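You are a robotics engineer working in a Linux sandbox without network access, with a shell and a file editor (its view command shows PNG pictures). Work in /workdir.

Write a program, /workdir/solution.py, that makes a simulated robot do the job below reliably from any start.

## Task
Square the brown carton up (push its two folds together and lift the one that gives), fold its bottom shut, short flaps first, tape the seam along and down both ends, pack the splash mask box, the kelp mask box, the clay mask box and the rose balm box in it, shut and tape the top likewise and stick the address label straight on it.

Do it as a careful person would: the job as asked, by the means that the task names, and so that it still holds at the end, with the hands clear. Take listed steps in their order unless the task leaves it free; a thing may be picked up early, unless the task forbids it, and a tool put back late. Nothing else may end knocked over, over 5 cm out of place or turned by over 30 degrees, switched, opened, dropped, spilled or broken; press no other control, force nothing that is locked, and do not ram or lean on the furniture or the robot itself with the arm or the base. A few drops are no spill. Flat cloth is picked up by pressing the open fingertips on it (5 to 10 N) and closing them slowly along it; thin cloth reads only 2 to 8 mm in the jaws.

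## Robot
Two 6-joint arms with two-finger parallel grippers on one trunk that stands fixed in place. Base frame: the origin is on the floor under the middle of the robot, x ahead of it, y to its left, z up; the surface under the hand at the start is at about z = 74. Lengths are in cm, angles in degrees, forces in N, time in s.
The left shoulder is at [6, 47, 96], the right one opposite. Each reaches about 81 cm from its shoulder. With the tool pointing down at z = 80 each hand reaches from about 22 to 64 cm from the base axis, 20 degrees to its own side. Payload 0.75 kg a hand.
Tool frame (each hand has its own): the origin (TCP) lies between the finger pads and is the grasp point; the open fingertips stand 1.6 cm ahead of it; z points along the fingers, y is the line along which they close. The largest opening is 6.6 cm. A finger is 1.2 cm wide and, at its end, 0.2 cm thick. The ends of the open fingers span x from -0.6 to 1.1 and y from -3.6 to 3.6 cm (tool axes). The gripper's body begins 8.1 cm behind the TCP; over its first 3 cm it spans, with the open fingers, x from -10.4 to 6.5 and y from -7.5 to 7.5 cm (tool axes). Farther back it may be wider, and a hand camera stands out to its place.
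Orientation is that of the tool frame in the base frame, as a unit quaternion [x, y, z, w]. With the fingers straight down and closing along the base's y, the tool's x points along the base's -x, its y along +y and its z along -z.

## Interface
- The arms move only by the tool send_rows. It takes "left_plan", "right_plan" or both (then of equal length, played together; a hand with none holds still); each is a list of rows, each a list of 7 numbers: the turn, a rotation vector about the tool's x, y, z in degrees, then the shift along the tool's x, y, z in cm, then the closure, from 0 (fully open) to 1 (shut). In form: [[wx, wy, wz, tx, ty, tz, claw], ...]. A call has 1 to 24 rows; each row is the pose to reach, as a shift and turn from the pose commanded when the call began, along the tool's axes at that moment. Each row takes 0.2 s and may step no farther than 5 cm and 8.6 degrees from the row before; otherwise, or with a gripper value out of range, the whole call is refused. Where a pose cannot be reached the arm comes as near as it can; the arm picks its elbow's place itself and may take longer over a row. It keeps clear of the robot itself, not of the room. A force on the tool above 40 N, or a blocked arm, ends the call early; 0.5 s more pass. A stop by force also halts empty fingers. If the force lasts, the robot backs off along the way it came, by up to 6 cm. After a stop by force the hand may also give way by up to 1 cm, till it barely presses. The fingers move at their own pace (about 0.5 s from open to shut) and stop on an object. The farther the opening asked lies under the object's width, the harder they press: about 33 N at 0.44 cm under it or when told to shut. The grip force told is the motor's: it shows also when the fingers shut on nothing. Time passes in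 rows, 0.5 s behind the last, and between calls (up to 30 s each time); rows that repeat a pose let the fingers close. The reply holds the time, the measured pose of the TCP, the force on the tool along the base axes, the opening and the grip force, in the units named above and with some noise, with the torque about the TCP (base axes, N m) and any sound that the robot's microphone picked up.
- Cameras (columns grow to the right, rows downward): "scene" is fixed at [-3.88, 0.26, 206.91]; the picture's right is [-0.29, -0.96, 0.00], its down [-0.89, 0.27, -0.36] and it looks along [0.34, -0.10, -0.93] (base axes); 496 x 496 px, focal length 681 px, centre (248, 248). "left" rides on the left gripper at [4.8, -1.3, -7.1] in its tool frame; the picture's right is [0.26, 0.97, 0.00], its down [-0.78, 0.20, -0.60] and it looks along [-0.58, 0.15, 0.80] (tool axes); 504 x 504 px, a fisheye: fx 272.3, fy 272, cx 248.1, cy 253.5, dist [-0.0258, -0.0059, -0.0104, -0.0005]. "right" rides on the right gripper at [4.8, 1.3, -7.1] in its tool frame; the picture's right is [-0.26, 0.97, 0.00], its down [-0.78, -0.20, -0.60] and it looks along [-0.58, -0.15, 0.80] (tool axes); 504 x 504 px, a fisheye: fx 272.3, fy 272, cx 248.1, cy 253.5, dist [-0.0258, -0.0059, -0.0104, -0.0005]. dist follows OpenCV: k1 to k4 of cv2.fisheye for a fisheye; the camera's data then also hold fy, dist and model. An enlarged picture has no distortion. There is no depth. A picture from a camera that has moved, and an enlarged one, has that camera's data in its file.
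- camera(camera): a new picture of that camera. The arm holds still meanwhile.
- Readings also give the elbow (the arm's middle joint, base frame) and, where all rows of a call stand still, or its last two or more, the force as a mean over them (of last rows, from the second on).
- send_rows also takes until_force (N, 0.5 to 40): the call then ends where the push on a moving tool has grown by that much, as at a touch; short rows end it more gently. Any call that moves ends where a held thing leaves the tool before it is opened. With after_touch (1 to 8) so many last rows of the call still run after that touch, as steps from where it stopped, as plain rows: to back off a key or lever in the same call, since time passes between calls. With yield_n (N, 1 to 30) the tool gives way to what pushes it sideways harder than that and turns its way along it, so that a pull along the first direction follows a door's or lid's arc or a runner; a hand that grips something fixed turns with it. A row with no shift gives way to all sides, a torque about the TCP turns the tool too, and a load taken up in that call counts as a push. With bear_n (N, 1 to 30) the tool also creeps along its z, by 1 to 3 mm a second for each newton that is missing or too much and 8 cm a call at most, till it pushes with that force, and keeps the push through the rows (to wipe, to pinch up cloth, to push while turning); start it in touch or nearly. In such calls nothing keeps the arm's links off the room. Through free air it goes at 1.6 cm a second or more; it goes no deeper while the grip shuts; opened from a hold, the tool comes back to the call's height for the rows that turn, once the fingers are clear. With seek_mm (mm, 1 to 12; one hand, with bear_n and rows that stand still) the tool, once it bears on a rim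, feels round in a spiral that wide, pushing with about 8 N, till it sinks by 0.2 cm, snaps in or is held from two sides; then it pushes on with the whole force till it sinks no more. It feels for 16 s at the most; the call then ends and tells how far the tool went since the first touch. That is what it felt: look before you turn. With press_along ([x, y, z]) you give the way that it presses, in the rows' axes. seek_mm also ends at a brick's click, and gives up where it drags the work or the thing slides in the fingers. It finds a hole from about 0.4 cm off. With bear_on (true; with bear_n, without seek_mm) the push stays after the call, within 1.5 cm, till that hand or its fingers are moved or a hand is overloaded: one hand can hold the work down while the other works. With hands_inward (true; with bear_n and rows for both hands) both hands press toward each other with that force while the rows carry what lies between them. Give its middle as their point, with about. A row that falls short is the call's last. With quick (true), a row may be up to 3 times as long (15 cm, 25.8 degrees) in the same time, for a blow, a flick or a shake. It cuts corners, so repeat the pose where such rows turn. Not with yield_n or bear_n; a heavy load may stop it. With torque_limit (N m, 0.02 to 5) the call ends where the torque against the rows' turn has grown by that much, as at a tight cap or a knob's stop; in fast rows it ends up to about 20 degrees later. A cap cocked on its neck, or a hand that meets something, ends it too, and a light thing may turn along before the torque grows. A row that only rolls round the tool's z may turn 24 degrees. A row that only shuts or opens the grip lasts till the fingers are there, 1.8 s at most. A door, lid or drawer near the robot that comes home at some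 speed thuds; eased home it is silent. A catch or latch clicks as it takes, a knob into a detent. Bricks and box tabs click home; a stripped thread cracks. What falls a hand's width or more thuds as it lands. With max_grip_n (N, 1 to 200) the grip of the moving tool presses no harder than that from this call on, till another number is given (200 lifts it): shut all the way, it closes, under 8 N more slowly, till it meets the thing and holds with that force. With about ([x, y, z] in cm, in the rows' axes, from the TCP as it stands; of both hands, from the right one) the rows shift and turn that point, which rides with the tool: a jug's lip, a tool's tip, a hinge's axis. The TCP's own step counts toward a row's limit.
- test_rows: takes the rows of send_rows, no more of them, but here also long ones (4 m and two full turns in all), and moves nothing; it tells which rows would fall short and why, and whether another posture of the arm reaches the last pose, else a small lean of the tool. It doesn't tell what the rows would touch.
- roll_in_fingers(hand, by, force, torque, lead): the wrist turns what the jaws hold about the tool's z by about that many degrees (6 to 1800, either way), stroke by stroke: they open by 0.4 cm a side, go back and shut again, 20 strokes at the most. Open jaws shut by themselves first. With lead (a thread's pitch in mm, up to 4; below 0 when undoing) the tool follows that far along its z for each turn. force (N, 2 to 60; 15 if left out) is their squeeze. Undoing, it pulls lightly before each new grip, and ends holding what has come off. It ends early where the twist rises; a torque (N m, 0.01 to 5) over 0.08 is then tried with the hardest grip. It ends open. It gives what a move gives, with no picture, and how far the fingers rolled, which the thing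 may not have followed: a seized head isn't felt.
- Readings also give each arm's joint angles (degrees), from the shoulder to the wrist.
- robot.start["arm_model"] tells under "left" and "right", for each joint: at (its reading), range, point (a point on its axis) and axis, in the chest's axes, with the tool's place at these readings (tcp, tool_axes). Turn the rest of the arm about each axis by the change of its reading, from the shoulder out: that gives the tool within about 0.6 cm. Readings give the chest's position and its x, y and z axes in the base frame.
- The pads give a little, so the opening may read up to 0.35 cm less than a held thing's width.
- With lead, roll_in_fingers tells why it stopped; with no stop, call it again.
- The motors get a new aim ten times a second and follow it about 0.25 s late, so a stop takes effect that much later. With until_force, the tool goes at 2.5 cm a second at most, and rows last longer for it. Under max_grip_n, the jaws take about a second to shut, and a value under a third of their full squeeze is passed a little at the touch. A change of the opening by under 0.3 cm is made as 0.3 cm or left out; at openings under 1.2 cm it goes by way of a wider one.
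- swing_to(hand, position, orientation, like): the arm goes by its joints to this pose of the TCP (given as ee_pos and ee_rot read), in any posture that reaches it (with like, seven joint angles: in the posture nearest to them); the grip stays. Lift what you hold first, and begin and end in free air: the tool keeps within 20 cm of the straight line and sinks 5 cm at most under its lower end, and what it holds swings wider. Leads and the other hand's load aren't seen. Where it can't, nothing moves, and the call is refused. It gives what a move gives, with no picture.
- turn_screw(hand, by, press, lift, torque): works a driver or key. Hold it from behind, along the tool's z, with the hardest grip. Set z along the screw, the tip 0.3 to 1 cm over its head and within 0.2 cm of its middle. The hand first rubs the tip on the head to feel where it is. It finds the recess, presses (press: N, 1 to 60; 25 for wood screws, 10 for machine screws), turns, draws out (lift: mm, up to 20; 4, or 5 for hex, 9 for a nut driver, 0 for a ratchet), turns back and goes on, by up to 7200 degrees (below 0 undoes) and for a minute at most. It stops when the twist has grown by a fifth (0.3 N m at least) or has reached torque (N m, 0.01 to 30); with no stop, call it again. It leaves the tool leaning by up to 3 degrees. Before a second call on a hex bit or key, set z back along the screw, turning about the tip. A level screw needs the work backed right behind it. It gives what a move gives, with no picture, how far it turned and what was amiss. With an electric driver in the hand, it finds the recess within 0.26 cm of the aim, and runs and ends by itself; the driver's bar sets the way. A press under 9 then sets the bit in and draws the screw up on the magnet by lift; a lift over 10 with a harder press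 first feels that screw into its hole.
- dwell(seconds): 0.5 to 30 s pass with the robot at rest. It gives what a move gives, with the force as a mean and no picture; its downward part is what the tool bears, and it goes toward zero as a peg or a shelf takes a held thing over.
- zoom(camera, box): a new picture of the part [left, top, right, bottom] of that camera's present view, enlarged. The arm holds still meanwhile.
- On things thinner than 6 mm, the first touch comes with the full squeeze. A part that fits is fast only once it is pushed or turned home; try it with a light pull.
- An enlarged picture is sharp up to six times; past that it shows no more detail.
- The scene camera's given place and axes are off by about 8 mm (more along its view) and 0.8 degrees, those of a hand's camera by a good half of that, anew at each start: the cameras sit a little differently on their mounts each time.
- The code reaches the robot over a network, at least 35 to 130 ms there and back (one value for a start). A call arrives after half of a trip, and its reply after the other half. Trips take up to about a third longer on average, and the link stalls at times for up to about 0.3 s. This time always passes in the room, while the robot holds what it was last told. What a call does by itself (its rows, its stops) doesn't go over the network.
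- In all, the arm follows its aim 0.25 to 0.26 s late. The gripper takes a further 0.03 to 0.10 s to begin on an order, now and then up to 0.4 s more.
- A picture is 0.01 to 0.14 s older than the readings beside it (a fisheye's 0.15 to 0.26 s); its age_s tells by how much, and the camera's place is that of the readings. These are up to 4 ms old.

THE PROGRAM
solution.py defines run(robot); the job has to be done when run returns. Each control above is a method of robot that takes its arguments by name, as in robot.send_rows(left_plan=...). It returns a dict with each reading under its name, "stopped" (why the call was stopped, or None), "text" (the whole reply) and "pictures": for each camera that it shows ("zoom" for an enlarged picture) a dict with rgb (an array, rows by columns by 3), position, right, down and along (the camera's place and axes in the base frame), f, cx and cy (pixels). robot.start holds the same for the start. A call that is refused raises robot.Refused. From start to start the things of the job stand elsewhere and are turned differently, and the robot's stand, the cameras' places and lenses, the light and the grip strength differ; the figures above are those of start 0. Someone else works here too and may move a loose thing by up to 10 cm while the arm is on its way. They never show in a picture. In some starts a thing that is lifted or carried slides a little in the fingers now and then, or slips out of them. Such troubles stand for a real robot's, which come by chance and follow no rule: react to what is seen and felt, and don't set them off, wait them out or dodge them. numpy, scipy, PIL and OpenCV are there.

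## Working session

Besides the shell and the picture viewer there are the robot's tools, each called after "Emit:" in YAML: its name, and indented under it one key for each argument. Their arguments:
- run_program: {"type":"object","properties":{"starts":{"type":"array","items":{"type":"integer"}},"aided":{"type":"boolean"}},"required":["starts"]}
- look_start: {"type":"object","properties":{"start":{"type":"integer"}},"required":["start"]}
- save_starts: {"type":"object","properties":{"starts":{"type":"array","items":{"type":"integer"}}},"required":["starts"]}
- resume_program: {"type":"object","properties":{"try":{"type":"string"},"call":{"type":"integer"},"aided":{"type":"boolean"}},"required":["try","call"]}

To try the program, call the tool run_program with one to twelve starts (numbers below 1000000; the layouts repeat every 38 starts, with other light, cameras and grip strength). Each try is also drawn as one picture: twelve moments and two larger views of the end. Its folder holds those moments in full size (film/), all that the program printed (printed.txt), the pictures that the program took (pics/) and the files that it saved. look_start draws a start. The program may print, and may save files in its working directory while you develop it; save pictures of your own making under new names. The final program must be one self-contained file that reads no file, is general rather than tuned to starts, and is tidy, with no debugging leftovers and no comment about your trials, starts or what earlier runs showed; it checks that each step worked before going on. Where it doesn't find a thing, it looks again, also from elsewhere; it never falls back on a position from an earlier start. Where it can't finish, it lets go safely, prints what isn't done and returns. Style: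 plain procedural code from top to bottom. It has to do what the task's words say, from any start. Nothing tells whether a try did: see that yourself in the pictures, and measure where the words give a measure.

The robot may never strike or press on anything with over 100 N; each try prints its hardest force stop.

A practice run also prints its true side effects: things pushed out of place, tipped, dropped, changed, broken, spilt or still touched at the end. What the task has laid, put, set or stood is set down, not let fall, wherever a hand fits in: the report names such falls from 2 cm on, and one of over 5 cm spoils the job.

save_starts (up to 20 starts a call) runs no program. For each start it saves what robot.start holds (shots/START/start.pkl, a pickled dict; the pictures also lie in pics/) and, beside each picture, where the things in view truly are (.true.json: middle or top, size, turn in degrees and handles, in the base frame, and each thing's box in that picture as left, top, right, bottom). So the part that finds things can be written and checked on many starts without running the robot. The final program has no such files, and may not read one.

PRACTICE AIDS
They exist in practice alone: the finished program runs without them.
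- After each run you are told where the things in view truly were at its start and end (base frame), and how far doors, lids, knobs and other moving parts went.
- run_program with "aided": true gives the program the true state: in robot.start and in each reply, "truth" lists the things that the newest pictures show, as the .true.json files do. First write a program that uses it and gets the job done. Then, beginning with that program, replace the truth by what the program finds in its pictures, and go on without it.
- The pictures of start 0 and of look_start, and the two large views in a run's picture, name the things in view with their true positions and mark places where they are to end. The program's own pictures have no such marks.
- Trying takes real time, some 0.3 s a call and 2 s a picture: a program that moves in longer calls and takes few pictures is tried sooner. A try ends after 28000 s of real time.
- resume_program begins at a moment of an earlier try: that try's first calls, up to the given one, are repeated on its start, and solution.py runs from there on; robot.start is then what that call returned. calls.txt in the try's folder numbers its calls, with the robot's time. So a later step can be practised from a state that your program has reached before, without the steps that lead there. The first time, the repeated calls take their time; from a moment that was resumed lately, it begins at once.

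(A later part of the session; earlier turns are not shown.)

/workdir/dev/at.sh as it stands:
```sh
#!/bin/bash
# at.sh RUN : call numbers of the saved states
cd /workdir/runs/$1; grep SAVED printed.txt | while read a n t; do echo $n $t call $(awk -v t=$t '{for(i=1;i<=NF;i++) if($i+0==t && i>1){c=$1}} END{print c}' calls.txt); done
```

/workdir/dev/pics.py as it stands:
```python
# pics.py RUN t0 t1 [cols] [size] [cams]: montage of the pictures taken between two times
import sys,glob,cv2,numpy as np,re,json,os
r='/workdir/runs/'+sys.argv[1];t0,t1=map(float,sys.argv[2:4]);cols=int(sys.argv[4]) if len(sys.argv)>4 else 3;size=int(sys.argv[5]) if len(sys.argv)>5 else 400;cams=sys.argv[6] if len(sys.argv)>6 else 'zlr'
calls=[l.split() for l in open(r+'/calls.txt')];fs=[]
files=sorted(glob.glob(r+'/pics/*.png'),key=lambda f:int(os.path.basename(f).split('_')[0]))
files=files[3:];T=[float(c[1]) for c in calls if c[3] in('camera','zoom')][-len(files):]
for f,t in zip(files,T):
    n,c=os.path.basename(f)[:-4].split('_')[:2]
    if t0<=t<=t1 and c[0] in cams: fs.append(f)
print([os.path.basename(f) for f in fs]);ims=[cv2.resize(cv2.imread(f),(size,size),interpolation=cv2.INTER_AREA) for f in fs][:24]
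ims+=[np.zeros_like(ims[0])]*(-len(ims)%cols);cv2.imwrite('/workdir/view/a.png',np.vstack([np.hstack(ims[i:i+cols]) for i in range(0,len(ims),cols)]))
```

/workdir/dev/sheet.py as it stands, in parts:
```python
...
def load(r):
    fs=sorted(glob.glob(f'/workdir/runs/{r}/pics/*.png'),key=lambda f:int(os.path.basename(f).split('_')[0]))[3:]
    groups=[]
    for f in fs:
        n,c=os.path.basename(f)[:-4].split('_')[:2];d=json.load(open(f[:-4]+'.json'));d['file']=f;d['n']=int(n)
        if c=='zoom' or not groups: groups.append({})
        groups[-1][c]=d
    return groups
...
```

View /workdir/view/a.png

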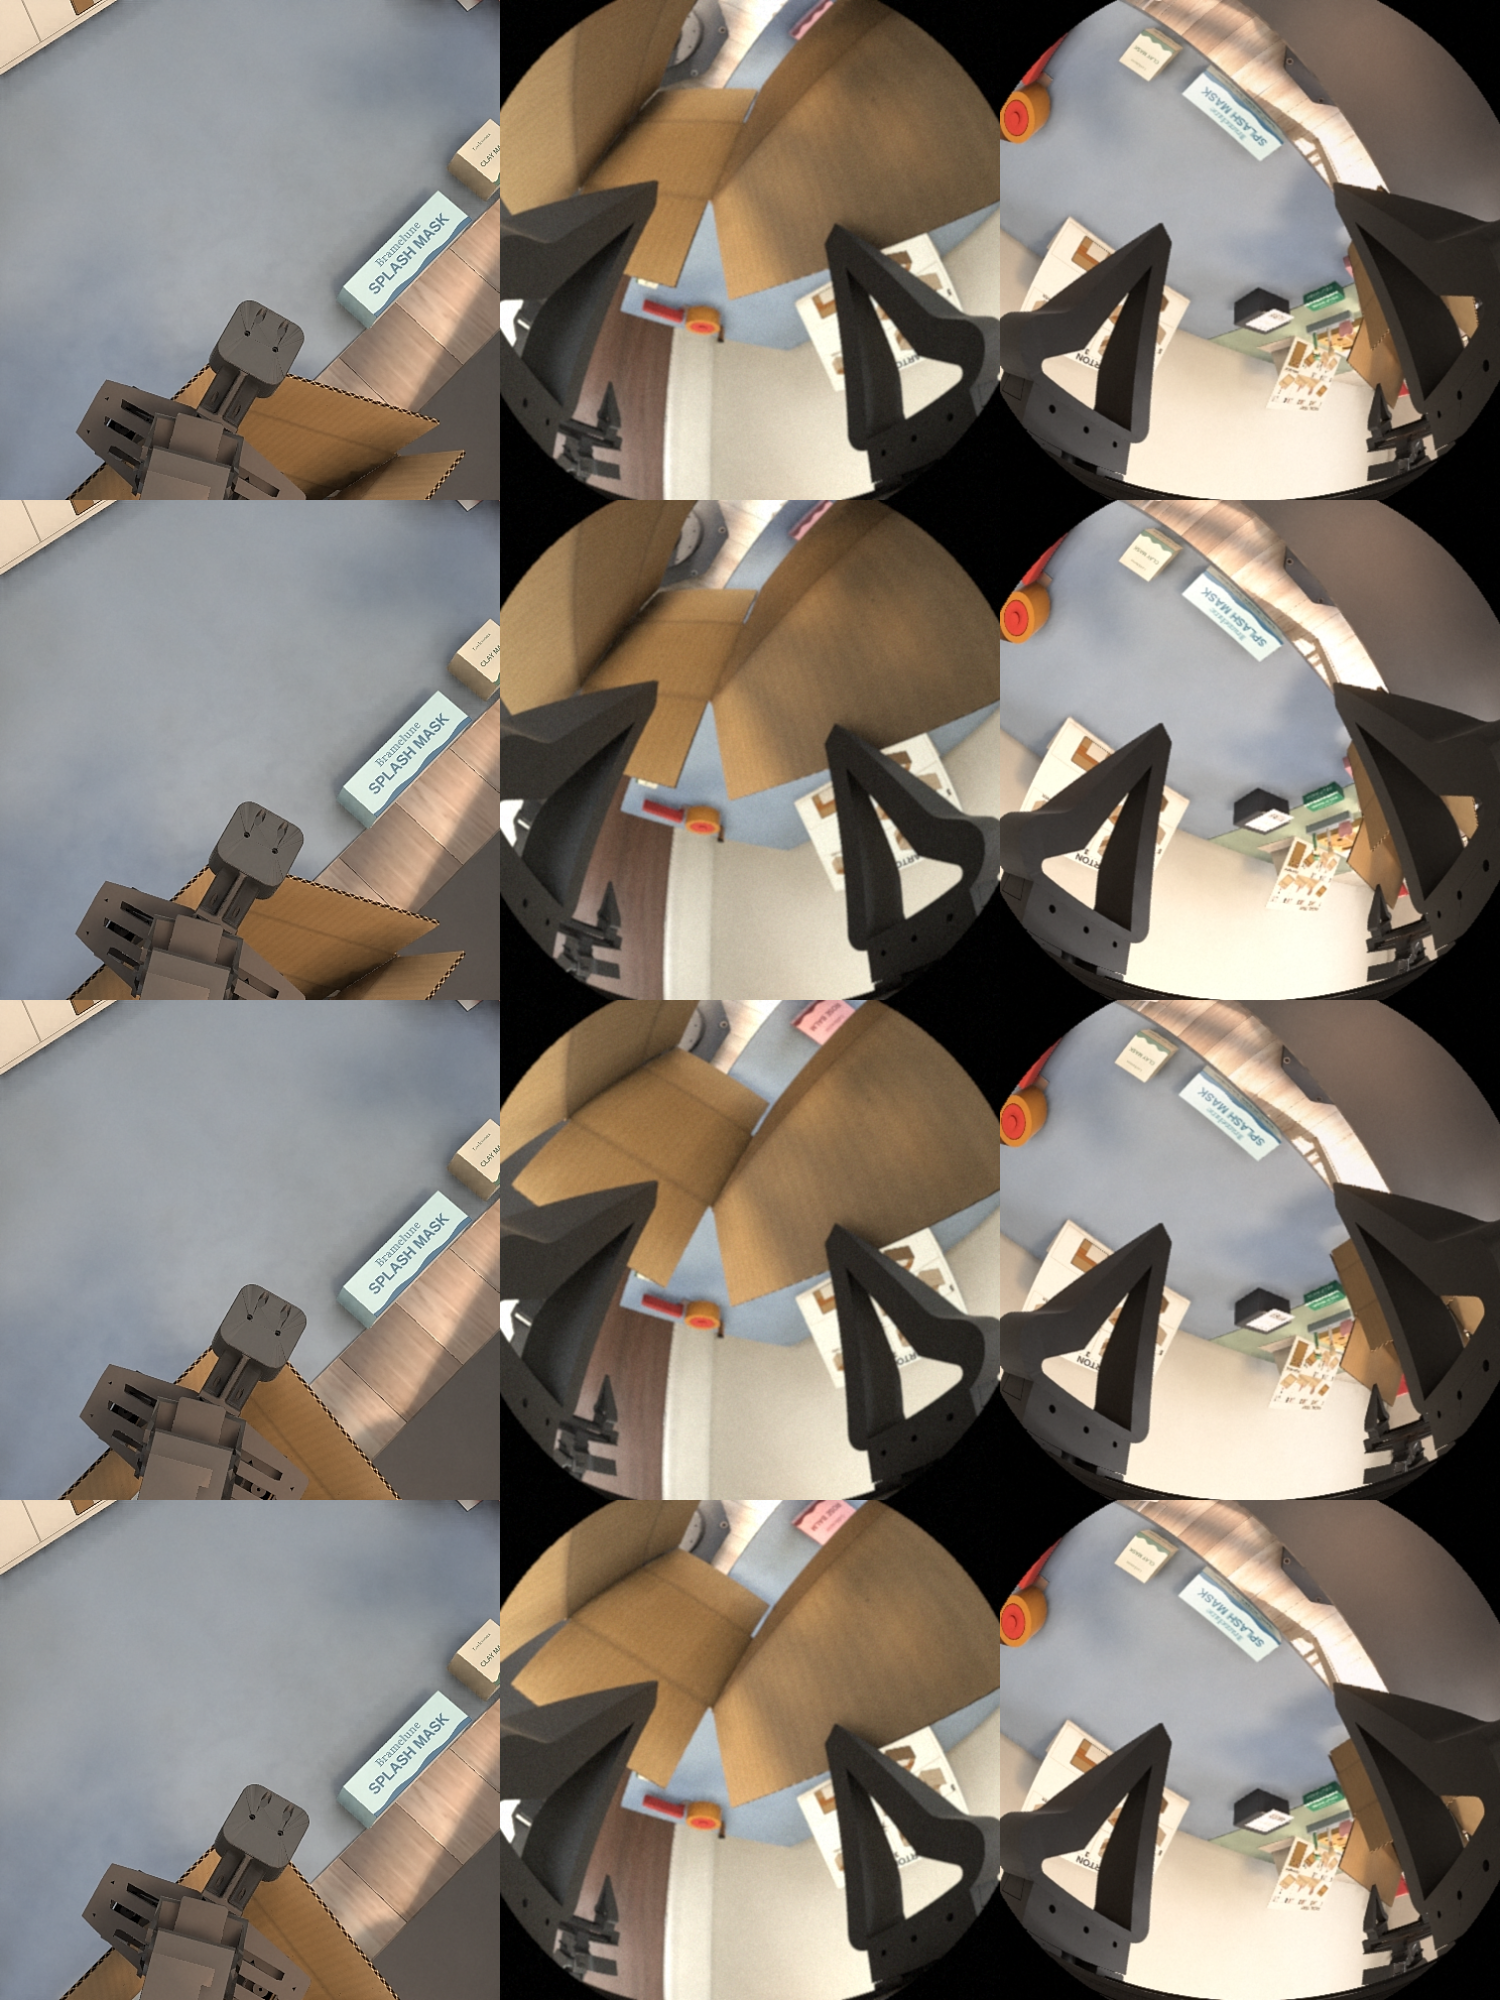

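```bash
cd /workdir && cat dev/g.sh; for r in 135 136 137 138 139 140; do echo "== $r"; head -1 runs/${r}_start189/calls.txt; wc -l < runs/${r}_start189/calls.txt; awk '/^def run/{c++} c>=2' runs/${r}_start189/solution.py | head -14 | cut -c1-170; done; grep -n -E "bent|crease|== |TROUBLE" runs/134_start189/printed.txt | head -24 | cut -c1-260
```

```text
#!/bin/bash
# g.sh RUN FROM_REGEX N : log lines from the first match
cd /workdir; sed 's/np.float64//g; s/  */ /g; s/\[ /[/g; s/ \]/]/g; s/\(rip \?\)\{2,\}/rip+/g' runs/$1/log.txt | awk -v p="$2" '$0~p{f=1} f' | head -${3:-60} | cut -c1-${4:-190}
== 135
1 4.2 s send_rows
531
def run(robot):
    load(robot,'134_start189/s2')
    note_carton(vec(42.18,-10.14,-24.16),'on its flaps',87.4,(0,1,-1,1))
    ways={h:spreading_way(carton_frame(),h) for h in HANDS}
    P={'left':vec(3.5,7.4,-1.1),'right':vec(-2.4,-5.7,.3)}
    for h in HANDS:
        S.claw[h]=1;S.aim[h]=ways[h][-1];S.push[h]=P[h]
        q=inverse(h,ways[h][-1]);S.lead[h]=np.clip(3*(q-inverse(h,ways[h][-2])),-FRICTION,FRICTION);S.order[h]=order_for(h,q,S.lead[h],P[h])
    def look(tag):
        overview(vec(42,-12,98),22);picture('left');picture('right');status('left',tag);status('right');tell()
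    look('bent')
    ease(*HANDS);look('eased')
    n=len(ways['left'][-3:1:-2])
    for k in range(n+2):
== 136
1 4.2 s send_rows
486
def run(robot):
    ways=setup(robot)
    take(S.robot.zoom(camera='right',box=[160,130,330,300]))
    ease(*HANDS)
    for k in range(4):
        move({h:shifted(S.aim[h],1.5*Z) for h in HANDS},step=1);look('up %d'%k)
        take(S.robot.zoom(camera='right',box=[160,130,330,300]))
== 137
1 4.2 s send_rows
503
def run(robot):
    ways=setup(robot)
    S.robot.zoom(camera='right',box=[160,130,330,300])
    ease(*HANDS)
    for k in range(4):
        move({h:shifted(S.aim[h],1.5*Z) for h in HANDS},step=1);look('up %d'%k)
        S.robot.zoom(camera='right',box=[160,130,330,300])
== 138
1 4.2 s send_rows
509
def run(robot):
    ways=setup(robot)
    u=carton_frame()[1][:,1]
    move({'left':S.aim['left']},hold=2,pushes={'left':S.push['left']*.3-6*Z});look('pressed')
    for k in range(6):
        move({'right':shifted(S.aim['right'],.7*Z+.3*u)},step=1,pushes={'right':0*Z});look('up %d'%k)
    move({'left':shifted(S.aim['left'],6*Z)},pushes={'left':0*Z});look('left up')
== 139
1 4.2 s send_rows
501
def run(robot):
    ways=setup(robot);F=carton_frame()
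    for flare in (12,24,36):
        g={h:flap_pose(F,h,1+SIDE[h],-40+flare/3,6,-.55,33,flare,-1.8) for h in HANDS};log([leeway(h,[g[h]]) for h in HANDS])
        move(g,step=1,angle=5);look('flare %d'%flare)
    ease(*HANDS)
    for k in range(2):
        move({h:shifted(S.aim[h],2.5*Z) for h in HANDS},step=1);look('up %d'%k)
== 140
1 4.2 s send_rows
510
def run(robot):
    ways=setup(robot);F=carton_frame()
    ease(*HANDS)
    move({h:w[-3] for h,w in ways.items()},step=2.5)
    G=standing(vec(42.6,-10.3,-36),'on its flaps')
    P=lambda r,off:flap_pose(G,'left',2,0,r,off,25,35)
    move({'left':[shifted(S.aim['left'],5*Z),P(12,7),P(-1.5,5),P(-1.5,1)]},step=2.5);look('blocked')
    for k in range(5):
        move({'right':shifted(S.aim['right'],.8*G[1][:,1])},step=1,pushes={'right':(2+2*k)*G[1][:,1],'left':-(1+1.5*k)*G[1][:,1]});look('in %d'%k)
    ease(*HANDS)
    move({'left':P(-1.5,5)});move({'right':shifted(S.aim['right'],5*Z)},step=1);look('up')
```

```bash
cd /workdir && cat src/a_motion.py | sed -n 95,390p
```

```text
def jaws(along, y):
    """The tool's axes with the fingers pointing `along` and closing along `y`."""
    return tool(along, np.cross(y, along))


def by_tip(tip, axes):
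    """The tool's pose that puts the middle of the fingertips at `tip`."""
    return tip - axes @ TIP, axes


def attach(frame, pose):
    return frame[0] + frame[1] @ pose[0], frame[1] @ pose[1]


def invert(pose):
    return -pose[1].T @ pose[0], pose[1].T


# ---------------------------------------------------------------- the arms

TIP = vec(0.25, 0, 1.6)
UPPER, FORE, WRIST = vec(5.95, 0, 30), 30.0, 20.0
REACH = norm(UPPER) + FORE
LIMITS = np.array([[-175, 175], [-104, 70], [2, 178], [-175, 175], [12, 126], [-175, 175]])
FRICTION = vec(0.33, 0.68, 0.52, 0.25, 0.25, 0.35)  # how far each joint trails its aim
STIFFNESS = vec(1.4, 5.4, 4.5, 0.68, 1.6, 0.4)  # N m a degree


def shoulder(hand):
    return vec(6, 47 * SIDE[hand], 96)


def chain(hand, q):
    """The tool's pose, the joints' axes and a point on each axis."""
    s, base = -SIDE[hand], shoulder(hand)
    r1 = about_z(s * q[0])
    elbow = base + r1 @ about_y(q[1]) @ UPPER
    r3 = r1 @ about_y(q[1] + q[2])
    wrist = elbow + r3[:, 2] * FORE
    r4 = r3 @ about_z(s * q[3])
    axes = r4 @ about_y(q[4]) @ about_z(s * q[5])
    return ((wrist + axes[:, 2] * WRIST, axes),
            np.array([s * Z, r1[:, 1], r1[:, 1], s * r3[:, 2], r4[:, 1], s * axes[:, 2]]),
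            np.array([base, base, elbow, wrist, wrist, wrist]))


def forward(hand, q):
    return chain(hand, q)[0]


def slack(hand, pose):
    """How much farther the arm could stretch at this pose."""
    return REACH - norm(pose[0] - WRIST * pose[1][:, 2] - shoulder(hand))


def inverse(hand, pose):
    """The joint angles, with the wrist bent the usual way; an arm that falls short is stretched."""
    s, upper = -SIDE[hand], norm(UPPER)
    w = pose[0] - WRIST * pose[1][:, 2] - shoulder(hand)
    d = min(norm(w), REACH - 0.5)
    crank = np.arctan2(UPPER[0], UPPER[2])
    q2 = np.arctan2(norm(w[:2]), w[2]) - np.arccos((upper ** 2 + d * d - FORE ** 2) / (2 * upper * d))
    q3 = np.arccos((d * d - upper ** 2 - FORE ** 2) / (2 * upper * FORE))
    m = (about_z(yaw_of(w)) @ about_y(np.degrees(q2 + q3))).T @ pose[1]
    return np.degrees([s * np.arctan2(w[1], w[0]), q2 - crank, q3 + crank, s * np.arctan2(m[1, 2], m[0, 2]),
                       np.arccos(np.clip(m[2, 2], -1, 1)), s * np.arctan2(m[2, 1], -m[2, 0])])


def leeway(hand, poses):
    """How far the arm keeps from its limits on the way through these poses; 5 degrees count as 1 cm."""
    path = poses[:1] + [p for a, b in zip(poses, poses[1:]) for p in between(a, b, count_steps(a, b, 12, 25))]
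    q = np.array([inverse(hand, pose) for pose in path])
    if np.abs(np.diff(q, axis=0)).max(initial=0) > 100:
        return -10
    return min((q - LIMITS[:, 0]).min() / 5, (LIMITS[:, 1] - q).min() / 5, *(slack(hand, pose) for pose in path))


def leaning(hand, tip, axes, spare=2.5, most=25):
    """The pose with the fingertips at `tip`, leant toward the shoulder as far as the reach asks for."""
    pivot = unit(np.cross(axes[:, 2], tip - shoulder(hand)))
    for angle in range(most + 1):
        pose = by_tip(tip, turn(angle * pivot) @ axes)
        if slack(hand, pose) > spare:
            break
    return pose


def levers(hand, q):
    """How the hand's working point shifts (m) for a radian of each joint."""
    (place, axes), joint_axes, points = chain(hand, q)
    return np.cross(joint_axes, place + axes @ S.point[hand] - points) / 100


def read_joints(hand, reply):
    return np.delete(np.array(reply[hand + '_joint angles'], float), 2)


def read_pose(hand, reply):
    return vec(*reply[hand + '_ee_pos']), Rotation.from_quat(reply[hand + '_ee_rot']).as_matrix()


def true_pose(hand, reply, zero):
    """Where the tool is, given the joints' zero errors."""
    q = read_joints(hand, reply)
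    (p, axes), (p0, axes0), (p1, axes1) = read_pose(hand, reply), forward(hand, q), forward(hand, q + zero)
    return p + p1 - p0, axes1 @ axes0.T @ axes


def joints(hand):
    return read_joints(hand, S.reply) + S.zero[hand]


def pose_of(hand):
    return true_pose(hand, S.reply, S.zero[hand])


def tip_of(hand):
    place, axes = pose_of(hand)
    return place + axes @ TIP


def lag(hand):
    """How far the hand's working point is from its aim."""
    place, axes = pose_of(hand)
    return S.aim[hand][0] - place + (S.aim[hand][1] - axes) @ S.point[hand]


def width(hand):
    return S.reply[hand + '_width']


def take(reply):
    S.reply = reply
    S.heard += reply.get('heard') or ''


def begin(robot):
    S.robot, S.reply, S.heard = robot, robot.start, ''
    S.zero = {hand: np.zeros(6) for hand in HANDS}
    S.mount = {camera: np.zeros(6) for camera in HANDS + ('scene',)}
    S.claw, S.point = {hand: 0.0 for hand in HANDS}, {hand: TIP for hand in HANDS}
    S.load, S.hold, S.packed, S.carrying, S.borrowed = {hand: [] for hand in HANDS}, {}, [], {}, False
    S.table, S.shape, S.spot, S.parts, S.stuck, S.taped, S.barred = TABLE, dict(SHAPES), {}, {}, [], set(), set()
    S.aim, S.order, S.lead, S.push, S.nudge, S.peeled = {}, {}, {}, {}, 0.0, False
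    for hand in HANDS:
        forget(hand)


def forget(hand):
    """Takes the hand's present pose for its aim."""
    S.aim[hand], S.order[hand] = pose_of(hand), read_pose(hand, S.reply)
    S.lead[hand], S.push[hand] = np.zeros(6), np.zeros(3)


def order_for(hand, q, lead, push):
    """The pose to command so that the soft joints come to q while the working point gives that push."""
    return forward(hand, q - S.zero[hand] + lead + levers(hand, q) @ push / STIFFNESS)


def between(a, b, n):
    swing = rotvec(b[1] @ a[1].T)
    return [(a[0] + (b[0] - a[0]) * k / n, turn(swing * k / n) @ a[1]) for k in range(1, n + 1)]


def count_steps(a, b, step, angle):
    return max(1, int(np.ceil(max(norm(b[0] - a[0]) / step, norm(rotvec(b[1] @ a[1].T)) / angle) - 1e-6)))


def send(paths, claws=None, pushes=None, **options):
    """Plays a list of poses for each hand together; pushes are eased in. False if it was stopped."""
    n = max(len(path) for path in paths.values())
    S.claw.update(claws or {})
    rows = {hand: [] for hand in paths}
    last = {hand: (inverse(hand, S.aim[hand]), S.order[hand]) for hand in paths}
    for k in range(n):
        now = {}
        for hand, path in paths.items():
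            q = inverse(hand, path[min(k, len(path) - 1)])
            S.lead[hand] = np.clip(S.lead[hand] + 3 * (q - last[hand][0]), -FRICTION, FRICTION)
            if pushes and hand in pushes:
                S.push[hand] = S.push[hand] + (pushes[hand] - S.push[hand]) / (n - k)
            now[hand] = q, order_for(hand, q, S.lead[hand], S.push[hand])
        parts = max(count_steps(last[hand][1], now[hand][1], 4.9, 8.5) for hand in paths)
        for hand in paths:
            rows[hand] += between(last[hand][1], now[hand][1], parts)
        last = now
    for first in range(0, len(next(iter(rows.values()))), 24):
        plans, batch = {}, {hand: rows[hand][first:first + 24] for hand in paths}
        for hand in paths:
            place, axes = S.order[hand]
            plans[hand + '_plan'] = [[*rotvec(axes.T @ a).tolist(), *(axes.T @ (p - place)).tolist(),
                                      float(S.claw[hand])] for p, a in batch[hand]]
        take(S.robot.send_rows(**plans, **options))
        S.order.update({hand: batch[hand][-1] for hand in paths})
        stopped = S.reply['stopped'] or any('out of reach' in key for key in S.reply)
        for hand in HANDS if stopped else ():
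            forget(hand)
        for hand, name in S.carrying.items():
            if width(hand) < 1 or 'left the tool' in str(stopped):
                raise Slipped(f'the {name} slipped out of the fingers')
        if stopped:
            return False
    S.aim.update({hand: path[-1] for hand, path in paths.items()})
    return True


def move(goals, step=4.0, angle=7.0, hold=0, **options):
    """Moves the hands together on straight lines; each goal is a pose or a list of poses."""
    goals = {hand: goal if isinstance(goal, list) else [goal] for hand, goal in goals.items()}
    paths = {hand: [S.aim[hand]] for hand in goals}
    for poses in zip(*goals.values()):
        n = max(count_steps(path[-1], pose, step, angle) for path, pose in zip(paths.values(), poses))
        for path, pose in zip(paths.values(), poses):
            path += between(path[-1], pose, n)
    return send({hand: path[1:] + path[-1:] * hold for hand, path in paths.items()}, **options)


def shifted(pose, by):
    return pose[0] + by, pose[1]


def shift(hand, by, **options):
    return move({hand: shifted(S.aim[hand], by)}, **options)


def grip(hand, claw, force=200):
    send({hand: [S.aim[hand]]}, {hand: claw}, max_grip_n=force)


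def dwell(seconds):
    take(S.robot.dwell(seconds=seconds))


def settle(*hands, within=0.15, tries=3):
    """Takes up the lag of hands that stand in free air."""
    for _ in range(tries):
        off = [hand for hand in hands if norm(lag(hand)) > within
               or norm(rotvec(S.aim[hand][1] @ pose_of(hand)[1].T)) > 0.8]
        if not off:
            return
        for hand in off:
            q = inverse(hand, pose_of(hand))
            S.order[hand] = order_for(hand, q, S.lead[hand], S.push[hand])
            rest = inverse(hand, S.aim[hand]) - q
            S.lead[hand] = np.where(np.abs(rest) > 0.08, FRICTION * np.sign(rest), S.lead[hand])
        send({hand: [S.aim[hand]] for hand in off})


def go(goals, **options):
    """Moves through free air and ends on the spot; an arm that falls short on the way goes on once more."""
    if not move(goals, **options) and (S.reply['stopped'] or not move(goals, **options)):
        raise Failed('a hand met something on its way')
    settle(*goals)


def needed_push(hand, most):
    """The push that would take up the hand's lag."""
    arm = levers(hand, joints(hand))
    give = 100 * arm.T @ np.diag(np.radians(1 / STIFFNESS)) @ arm
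    push = S.push[hand] + 0.8 * np.linalg.solve(give + 0.08 * np.eye(3), lag(hand))
    return push * min(1, most / (norm(push) + 1e-9))


def work(goals, most, step=1.0, angle=5.0, snags=0):
    """Follows lists of poses against a load, with the push that it takes but `most` at the most.
    It goes on past so many stops."""
    for poses in zip(*goals.values()):
        snags -= not move(dict(zip(goals, poses)), step, angle, pushes={h: needed_push(h, most) for h in goals})
        if snags < 0:
            return False
    return True


def ease(*hands):
    """Takes the push off."""
    send({hand: [S.aim[hand]] * 2 for hand in hands}, pushes={hand: np.zeros(3) for hand in hands})


def joint_path(hand, postures):
    """The poses on the way from the hand's aim through these postures, straight in the joints."""
    path, a = [], inverse(hand, S.aim[hand])
    for b in postures:
        n, part = 0, None
        while not part or any(count_steps(p, q, 4.2, 7.5) > 1 for p, q in zip(part, part[1:])):
            n += 1 + n // 4
            part = [forward(hand, a + (b - a) * k / n) for k in range(n + 1)]
        path, a = path + part[1:], b
    return path


def swing(postures):
    """Goes through free air by the joints; each hand has a list of postures."""
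    if not send({hand: joint_path(hand, own) for hand, own in postures.items()}):
        raise Failed('a hand met something on its way')
```

```bash
cd /workdir && dev/g.sh 134_start189 "== 3" 24 220; for r in runs/13[0-4]_start*; do grep -A1 -m1 -E "bent" $r/log.txt | sed 's/np.float64//g; s/  */ /g; s/\[ /[/g; s/ \]/]/g' | cut -c1-90 | tr '\n' '|'; echo $r; done | tail -14; cat dev/dev.py | head -60; grep -n "def hand_parts" -B14 -A14 src/*.py | cut -d- -f3- | cut -c1-170
```

```text
== 3 fold its bottom shut 634.6 cpu 96
pinched t650.8 l tip[32.25 -11.58 90.06] lag[0.07 0.18 -0.24] r[-0.6 -0.2 -0.2] push[0. 0. 0.] F[-0.5 2.5 1.6] w0.26 q[79. 46. 91. -129. 57. 62.] 
down t660.3 l tip[43.93 -2.75 97.1] lag[-0.25 0.07 -0.8] r[-1.3 -0.2 0.5] push[0. 0. 0.] F[-0.2 1. 5.2] w0.23 q[63. 28. 86. -72. 34. 91.] 
 660.3 C[39.3, -17.7, 87.2]y-25t90 kw=92 lw=88 rw=88
see 672.4 [42.18 -10.14 -24.16] corner 87.4 [0. 1. -1. 1.] 0.52
 true 672.4 C[39.0, -17.2, 87.1]y-25t90 kw=92 lw=88 rw=88
crease spreading_way ['2.7', '2.1']
bent t694.0 l tip[49.08 -0.1 98.09] lag[-0.73 -0.68 -0.44] r[0.4 -0.6 0.3] push[3.5 7.4 -1.1] F[-1. -6.7 2.7] w0.0 q[53. 39. 50. -18. 62. 33.] 
 t694.0 r tip[36.01 -19.48 97.74] lag[-0.01 -0.02 -0.08] r[0.1 -0.4 0.1] push[-2.4 -5.7 0.3] F[4.8 7.1 0.5] w0.0 q[29. 23. 78. 26. 99. 53.] 
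 694.0 C[38.5, -16.9, 87.1]y-38t90 fbf=-39 kbf=-45 kw=84 lw=96 rw=96
TROUBLE the carton does not look as it should 727.1
 t727.1 l tip[29.53 10.3 106.09] lag[0.16 -0.5 -0.48] r[-0.5 -0.2 0.] push[0. 0. 0.] F[0.3 -1.2 0.4] w6.61 q[57. 6. 80. 0. 81. -15.] 
 t727.1 r tip[25.5 -27.2 105.75] lag[0.27 0.19 -0.14] r[-0.2 -0.8 0.4] push[0. 0. 0.] F[1.7 -0.1 -0.3] w6.61 q[46. -24. 112. -1. 79. -14.] 
TROUBLE the carton does not look as it should 793.2
 t793.2 l tip[29.62 9.29 105.75] lag[0.07 0.51 -0.15] r[-0.3 -0.5 -0.7] push[0. 0. 0.] F[-0.2 0.6 -0.8] w6.61 q[58. 8. 79. -0. 81. -15.] 
 t793.2 r tip[25.64 -26.88 106.] lag[0.14 -0.14 -0.39] r[1. -0.2 0.1] push[0. 0. 0.] F[-0.3 1.3 -0.6] w6.61 q[45. -24. 111. 1. 79. -15.] 
TROUBLE the carton does not look as it should 860.8
 t860.8 l tip[29.74 9.26 105.52] lag[-0.06 0.54 0.08] r[-0.7 0.2 -0.4] push[0. 0. 0.] F[0.3 1.4 -0.6] w6.61 q[58. 8. 79. 1. 80. -15.] 
 t860.8 r tip[25.76 -26.96 105.77] lag[0.01 -0.05 -0.16] r[0.6 -0.8 0.7] push[0. 0. 0.] F[0.5 0.9 -0.5] w6.61 q[45. -24. 112. 0. 79. -15.] 
TROUBLE the carton does not look as it should 929.5
 t929.5 l tip[29.86 9.73 105.99] lag[-0.17 0.08 -0.38] r[-0.7 -0.3 0.2] push[0. 0. 0.] F[-0.2 1.1 0.1] w6.61 q[57. 7. 79. 0. 81. -15.] 
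 t929.5 r tip[25.63 -27.07 105.67] lag[0.15 0.06 -0.06] r[0.2 -1. 0.6] push[0. 0. 0.] F[0.3 0.4 0.] w6.61 q[46. -24. 112. -0. 79. -15.] 
bent t1360.5 l tip[30.53 1.16 82.35] lag[-0.9 0.26 -1.02] r[-1.1 -0.8 0.7] push[-5. 3.5 -7| t1360.5 r tip[43.49 -4.88 81.76] lag[0.51 -0.43 -0.42] r[-0.3 -0.2 1.2] push[2.6 -4.5 -7.|runs/132_start137
bent t1041.3 l tip[42.89 10.21 87.92] lag[-0.14 -0.18 -0.18] r[-0.6 -0.1 0.5] push[4.9 -2.| t1041.3 r tip[31.35 -14.26 87.69] lag[-0.12 0.32 0.04] r[-0.4 -0.7 0.2] push[-0.1 2.1 -10|runs/133_start117
runs/134_start153
bent t597.1 l tip[46.68 -0.16 98.09] lag[-0.73 -0.69 -0.41] r[0.3 -0.3 0.4] push[2.1 7.4 -| t597.1 r tip[33.01 -19.24 97.81] lag[0.18 -0.06 -0.14] r[-0.3 -0.8 0.5] push[-1. -3.6 -3.|runs/134_start156
bent t703.4 l tip[46.42 0.34 98.12] lag[-0.96 -0.97 -0.44] r[-0.3 -0.3 0.8] push[2.6 6. -2| t703.4 r tip[33.1 -19.5 97.89] lag[0.1 0.08 -0.21] r[0.2 0.1 0.5] push[-2.3 -5.3 -1.5] F[|runs/134_start158
bent t615.2 l tip[45.6 -1.06 97.53] lag[0.05 -0.08 -0.09] r[-0.1 0.4 -0.] push[5.6 3.7 -3.| t615.2 r tip[32.7 -19.46 97.51] lag[0.12 -0.09 -0.06] r[0.2 -1.1 0.5] push[-1.4 -2.6 -6.1|runs/134_start161
bent t755.6 l tip[46.18 -1.09 97.37] lag[-0.2 -0.28 -0.03] r[0.1 0.3 -0.2] push[5.3 2.5 -5| t755.6 r tip[33.63 -20.03 97.52] lag[0.08 -0.12 -0.18] r[0. -0.9 0.4] push[0.3 -3.6 -5.6]|runs/134_start162
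bent t461.1 l tip[46.64 -0.51 98.] lag[-0.65 -0.63 -0.28] r[-0.2 0.1 0.8] push[4.4 4.2 -3.| t461.1 r tip[33.46 -19.68 97.85] lag[0.08 -0.12 -0.14] r[0.4 -0.8 0.3] push[-1.8 -4.6 -2.|runs/134_start165
bent t513.1 l tip[47.07 0.15 98.19] lag[-0.88 -0.94 -0.27] r[-0.2 -0.2 0.7] push[0.6 9.1 -| t513.1 r tip[33.43 -19.26 98.04] lag[0.18 -0.1 -0.13] r[0.1 -0.5 0.6] push[-3.5 -5.5 -1.9|runs/134_start180
bent t474.5 l tip[45.87 0.36 97.48] lag[-0.62 -0.52 -0.2] r[-0.4 -0.9 0.1] push[4.8 3.7 -1| t474.5 r tip[33.22 -19.28 97.53] lag[0.14 0.1 -0.26] r[0.5 -0.7 0.5] push[-0.2 -2.7 -2.2]|runs/134_start185
bent t711.3 l tip[45.99 -0.53 97.59] lag[-0.42 -0.45 -0.11] r[0.2 -0. 0.1] push[4.3 5. -3.| t711.3 r tip[32.97 -19.62 97.58] lag[0.15 -0.02 -0.1] r[0.2 -0.7 -0.2] push[-1.2 -4. -3.1|runs/134_start186
bent t503.3 l tip[46.27 -0.6 97.82] lag[-0.66 -0.64 -0.14] r[-0.2 -0.3 0.3] push[4.4 4.1 -| t503.3 r tip[32.8 -19.81 97.86] lag[0.15 0.05 -0.18] r[0.9 -0.6 0.8] push[-1.4 -3.3 -3.1]|runs/134_start187
bent t520.8 l tip[45.96 -0.43 97.45] lag[-0.57 -0.57 -0.09] r[0.1 -0.5 0.5] push[2.5 6.7 -| t520.8 r tip[32.63 -19.47 97.51] lag[0.19 -0.09 -0.16] r[0.2 -0.4 0.6] push[-1.8 -4. -4.6|runs/134_start188
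bent t694.0 l tip[49.08 -0.1 98.09] lag[-0.73 -0.68 -0.44] r[0.4 -0.6 0.3] push[3.5 7.4 -1| t694.0 r tip[36.01 -19.48 97.74] lag[-0.01 -0.02 -0.08] r[0.1 -0.4 0.1] push[-2.4 -5.7 0.|runs/134_start189


# ======== dev only
import pickle,time,os
np.set_printoptions(precision=2,suppress=True,linewidth=170)
def save(name='state'):
    dwell(.5);pickle.dump({k:v for k,v in S.__dict__.items() if k not in ('robot','reply')},open(name+'.pkl','wb'));print('SAVED',name,S.reply['t'])
def load(robot,path):
    S.__dict__.update(pickle.load(open('/workdir/runs/'+path+'.pkl','rb')));S.robot=robot;S.reply=robot.start
    S.borrowed=getattr(S,"borrowed",False);S.barred=getattr(S,'barred',set());S.taped=getattr(S,'taped',set());S.nudge=getattr(S,'nudge',0);S.peeled=getattr(S,'peeled',False)
    S.point=getattr(S,'point',{h:TIP for h in HANDS})
    if 'left_ee_pos' not in S.reply: dwell(.5)
def slim(v):
    return SimpleNamespace(**{k:x for k,x in v.__dict__.items() if k not in ('tone','depth')})
def truth(cams=('scene',)):
    t={}
    for c in cams: t.update({k['name']:k for k in S.robot.camera(camera=c).get('truth') or []})
    return t
def log(*a):
    with open('log.txt','a') as f: print(*a,file=f)
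def tell(tag='',cams=('scene',)):
    t=truth(cams);o=[]
    for n,v in t.items():
        w=n.split()
        if n=='brown carton': o.insert(0,f"C{v['centre']}y{v['yaw']:.0f}t{v['tilt']}")
        elif n.startswith('brown carton') and 'now' in v and abs(v['now'])>1.5: o.append(''.join(k[0] for k in [w[2].replace('back','k')]+w[3:])+f"={v['now']:.0f}")
    log(tag,S.reply['t'],' '.join(o[:1]+sorted(o[1:])))
def status(h,tag=''):
    log(f"{tag} t{S.reply['t']} {h[0]} tip{tip_of(h)} lag{lag(h)} r{rotvec(pose_of(h)[1]@S.aim[h][1].T).round(1)} push{S.push[h].round(1)} F{vec(*S.reply[h+'_contact_force'])} w{width(h)} q{joints(h).round(0)}",(S.reply['stopped'] or '')[:30])
_take=take
def take(r):
    _take(r)
    odd={k:v for k,v in r.items() if k not in ('text','pictures','truth','t') and v is not None and not any(w in k for w in ('ee_','force','torque','width','joint','elbow','chest','still press','stops so far','stopped in'))}
    if odd and odd!={'heard':'rip'}: log('  !',r['t'],str(odd)[:170])
_fit=fit
def fit(*a,**k):
    r=_fit(*a,**k);S.last_fit=r;return r
_confirm=confirm
def confirm(name,views):
    x=S.spot[name];ok=_confirm(name,views);log('confirm',S.reply['t'],name[:6],ok,S.spot[name],'d',S.spot[name][:3]-x[:3],'%.2f'%S.last_fit[1]);return ok
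_see=see_carton
def see_carton(*a,**k):
    v=_see(*a,**k);log('see',S.reply['t'],S.spot['carton'],'corner %.1f'%S.corner,np.round(S.upper),'%.2f'%S.last_fit[1]);tell('   true');return v
def true_gun(t):
    from scipy.optimize import least_squares
    d=vec(*t['handles'][0])-vec(*t['centre'])
    def res(w):
        M=turn(w);A=M[:,0];y=heading(t['yaw'])
        return np.r_[(M@vec(-9.34,-1.7,0)-d)/.05,(np.degrees(np.arccos(np.clip(M[2,2],-1,1)))-t['tilt'])/.3,(A[0]*y[1]-A[1]*y[0])/(.005*np.hypot(*A[:2])+.002)]
    M=turn(least_squares(res,rotvec(held_gun()[1])).x)
    return vec(*t['centre'])+M@vec(3.15,.77,0),M
def where(tag='',cams=('scene','right','left')):
    t={}
    for c in cams:
        t.update(truth((c,)))
        if 'red tape gun' in t and 'brown carton inside top' in t: break
    if 'brown carton inside top' in t: k=t['brown carton inside top'];S.true_frame=vec(*k['centre'][:2],74+STANCES[S.stance]),about_z(carton_frame()[1][0,0]*0+S.spot['carton'][2]+wrap(k['yaw']-S.spot['carton'][2],180))
    if 'red tape gun' not in t: return log(tag,'no truth')
    c,M=true_gun(t['red tape gun']);F=getattr(S,'true_frame',carton_frame());r=F[1].T@(c+M@ROLLER-F[0]);G=F[1].T@M;f=carton_frame()
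    log(tag,r.round(1),'L%.0f'%np.degrees(np.arctan2(G[0,0],-G[2,0])),'ax',np.degrees(G[::2,2]).round(),'mine',(f[1].T@(attach(held_gun(),(ROLLER,np.eye(3)))[0]-f[0])).round(1),'F',(f[1].T@vec(*S.reply['right_contact_force'])).round(),'w',width('right'),S.heard[-8:]);S.heard=''
        t = -height / slope
        enter, leave = np.where(slope < 0, t, -np.inf).max(1), np.where(slope > 0, t, np.inf).min(1)
        hit = np.where((enter < leave) & (enter > 0), np.minimum(hit, enter), hit)
    return hit


FINGER = {s: solid(corners((-0.8, 1.3), (-0.2 * s, 0.5 * s), (1.8,))
                   + corners((-2.9, 2.9), (-0.2 * s, 3.6 * s), (-4,))
                   + corners((-3.2, 3.2), (-0.2 * s, 4.4 * s), (-8,))) for s in (1, -1)}
PALM = [block((-3.5, 3.5), (-7.5, 7.5), (-11, -7.6)), block((-10.4, -3), (-2.6, 2.6), (-13.5, -8)),
        block((-3.5, 3.5), (-3.5, 3.5), (-23, -11)), block((3.5, 6.5), (-3, 3), (-9.5, -7))]
LINK = block((-4.5, 4.5), (-4.5, 4.5), (-3, 33))


src/b_vision.py:55:def hand_parts(pose, opening):
    place, axes = pose
    return [(FINGER[s], place + axes[:, 1] * s * opening / 2, axes) for s in (1, -1)] \
        + [(shape, place, axes) for shape in PALM]


def links(hand, q):
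    _, joint_axes, points = chain(hand, q)
    return [(LINK, a, jaws(b - a, joint_axes[1])) for a, b in (points[1:3], points[2:4])]


def arm_parts(camera, reply):
    """The arms as that camera sees them."""
    parts = []
    for hand in HANDS:
```

```bash
cd /workdir && dev/at.sh 134_start189 | head -3; python3 - <<'E'
import sys;sys.path.insert(0,'dev')
from sheet import *
G=load('143_start247');print([(g['zoom']['n'],''.join(k[0] for k in g)) for g in G if 'zoom' in g and g['zoom']['n']>440])
E
awk '$4=="zoom" && $2>700 {printf "%s:%s ", $1,$2}' runs/143_start247/calls.txt; python3 dev/pics.py 143_start247 700 1300 6 320 z
```

```text
s0 199.3 call 111
s1 206.2 call 112
s2 634.6 call 437
[(477, 'zlr'), (485, 'zr'), (511, 'zlr'), (536, 'zr'), (545, 'zlr'), (554, 'zr'), (581, 'zlr'), (586, 'zr'), (601, 'zl'), (615, 'zr'), (629, 'zr'), (646, 'zr'), (665, 'zr'), (682, 'zr'), (711, 'zlr'), (727, 'zlr'), (738, 'zlr'), (761, 'zlr'), (766, 'zr'), (793, 'zlr'), (809, 'zlr')]
463:729.6 487:761.4 496:777.2 504:794.6 530:833.3 535:842.1 549:891.5 563:913.4 577:933.4 593:987.0 611:1023.0 627:1074.0 656:1110.3 671:1125.0 682:1134.0 705:1166.8 710:1175.3 736:1243.1 751:1272.7 ['511_zoom.png', '536_zoom.png', '545_zoom.png', '554_zoom.png', '581_zoom.png', '586_zoom.png', '601_zoom.png', '615_zoom.png', '629_zoom.png', '646_zoom.png', '665_zoom.png', '682_zoom.png', '711_zoom.png', '727_zoom.png', '738_zoom.png', '761_zoom.png', '766_zoom.png', '793_zoom.png', '809_zoom.png']
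```

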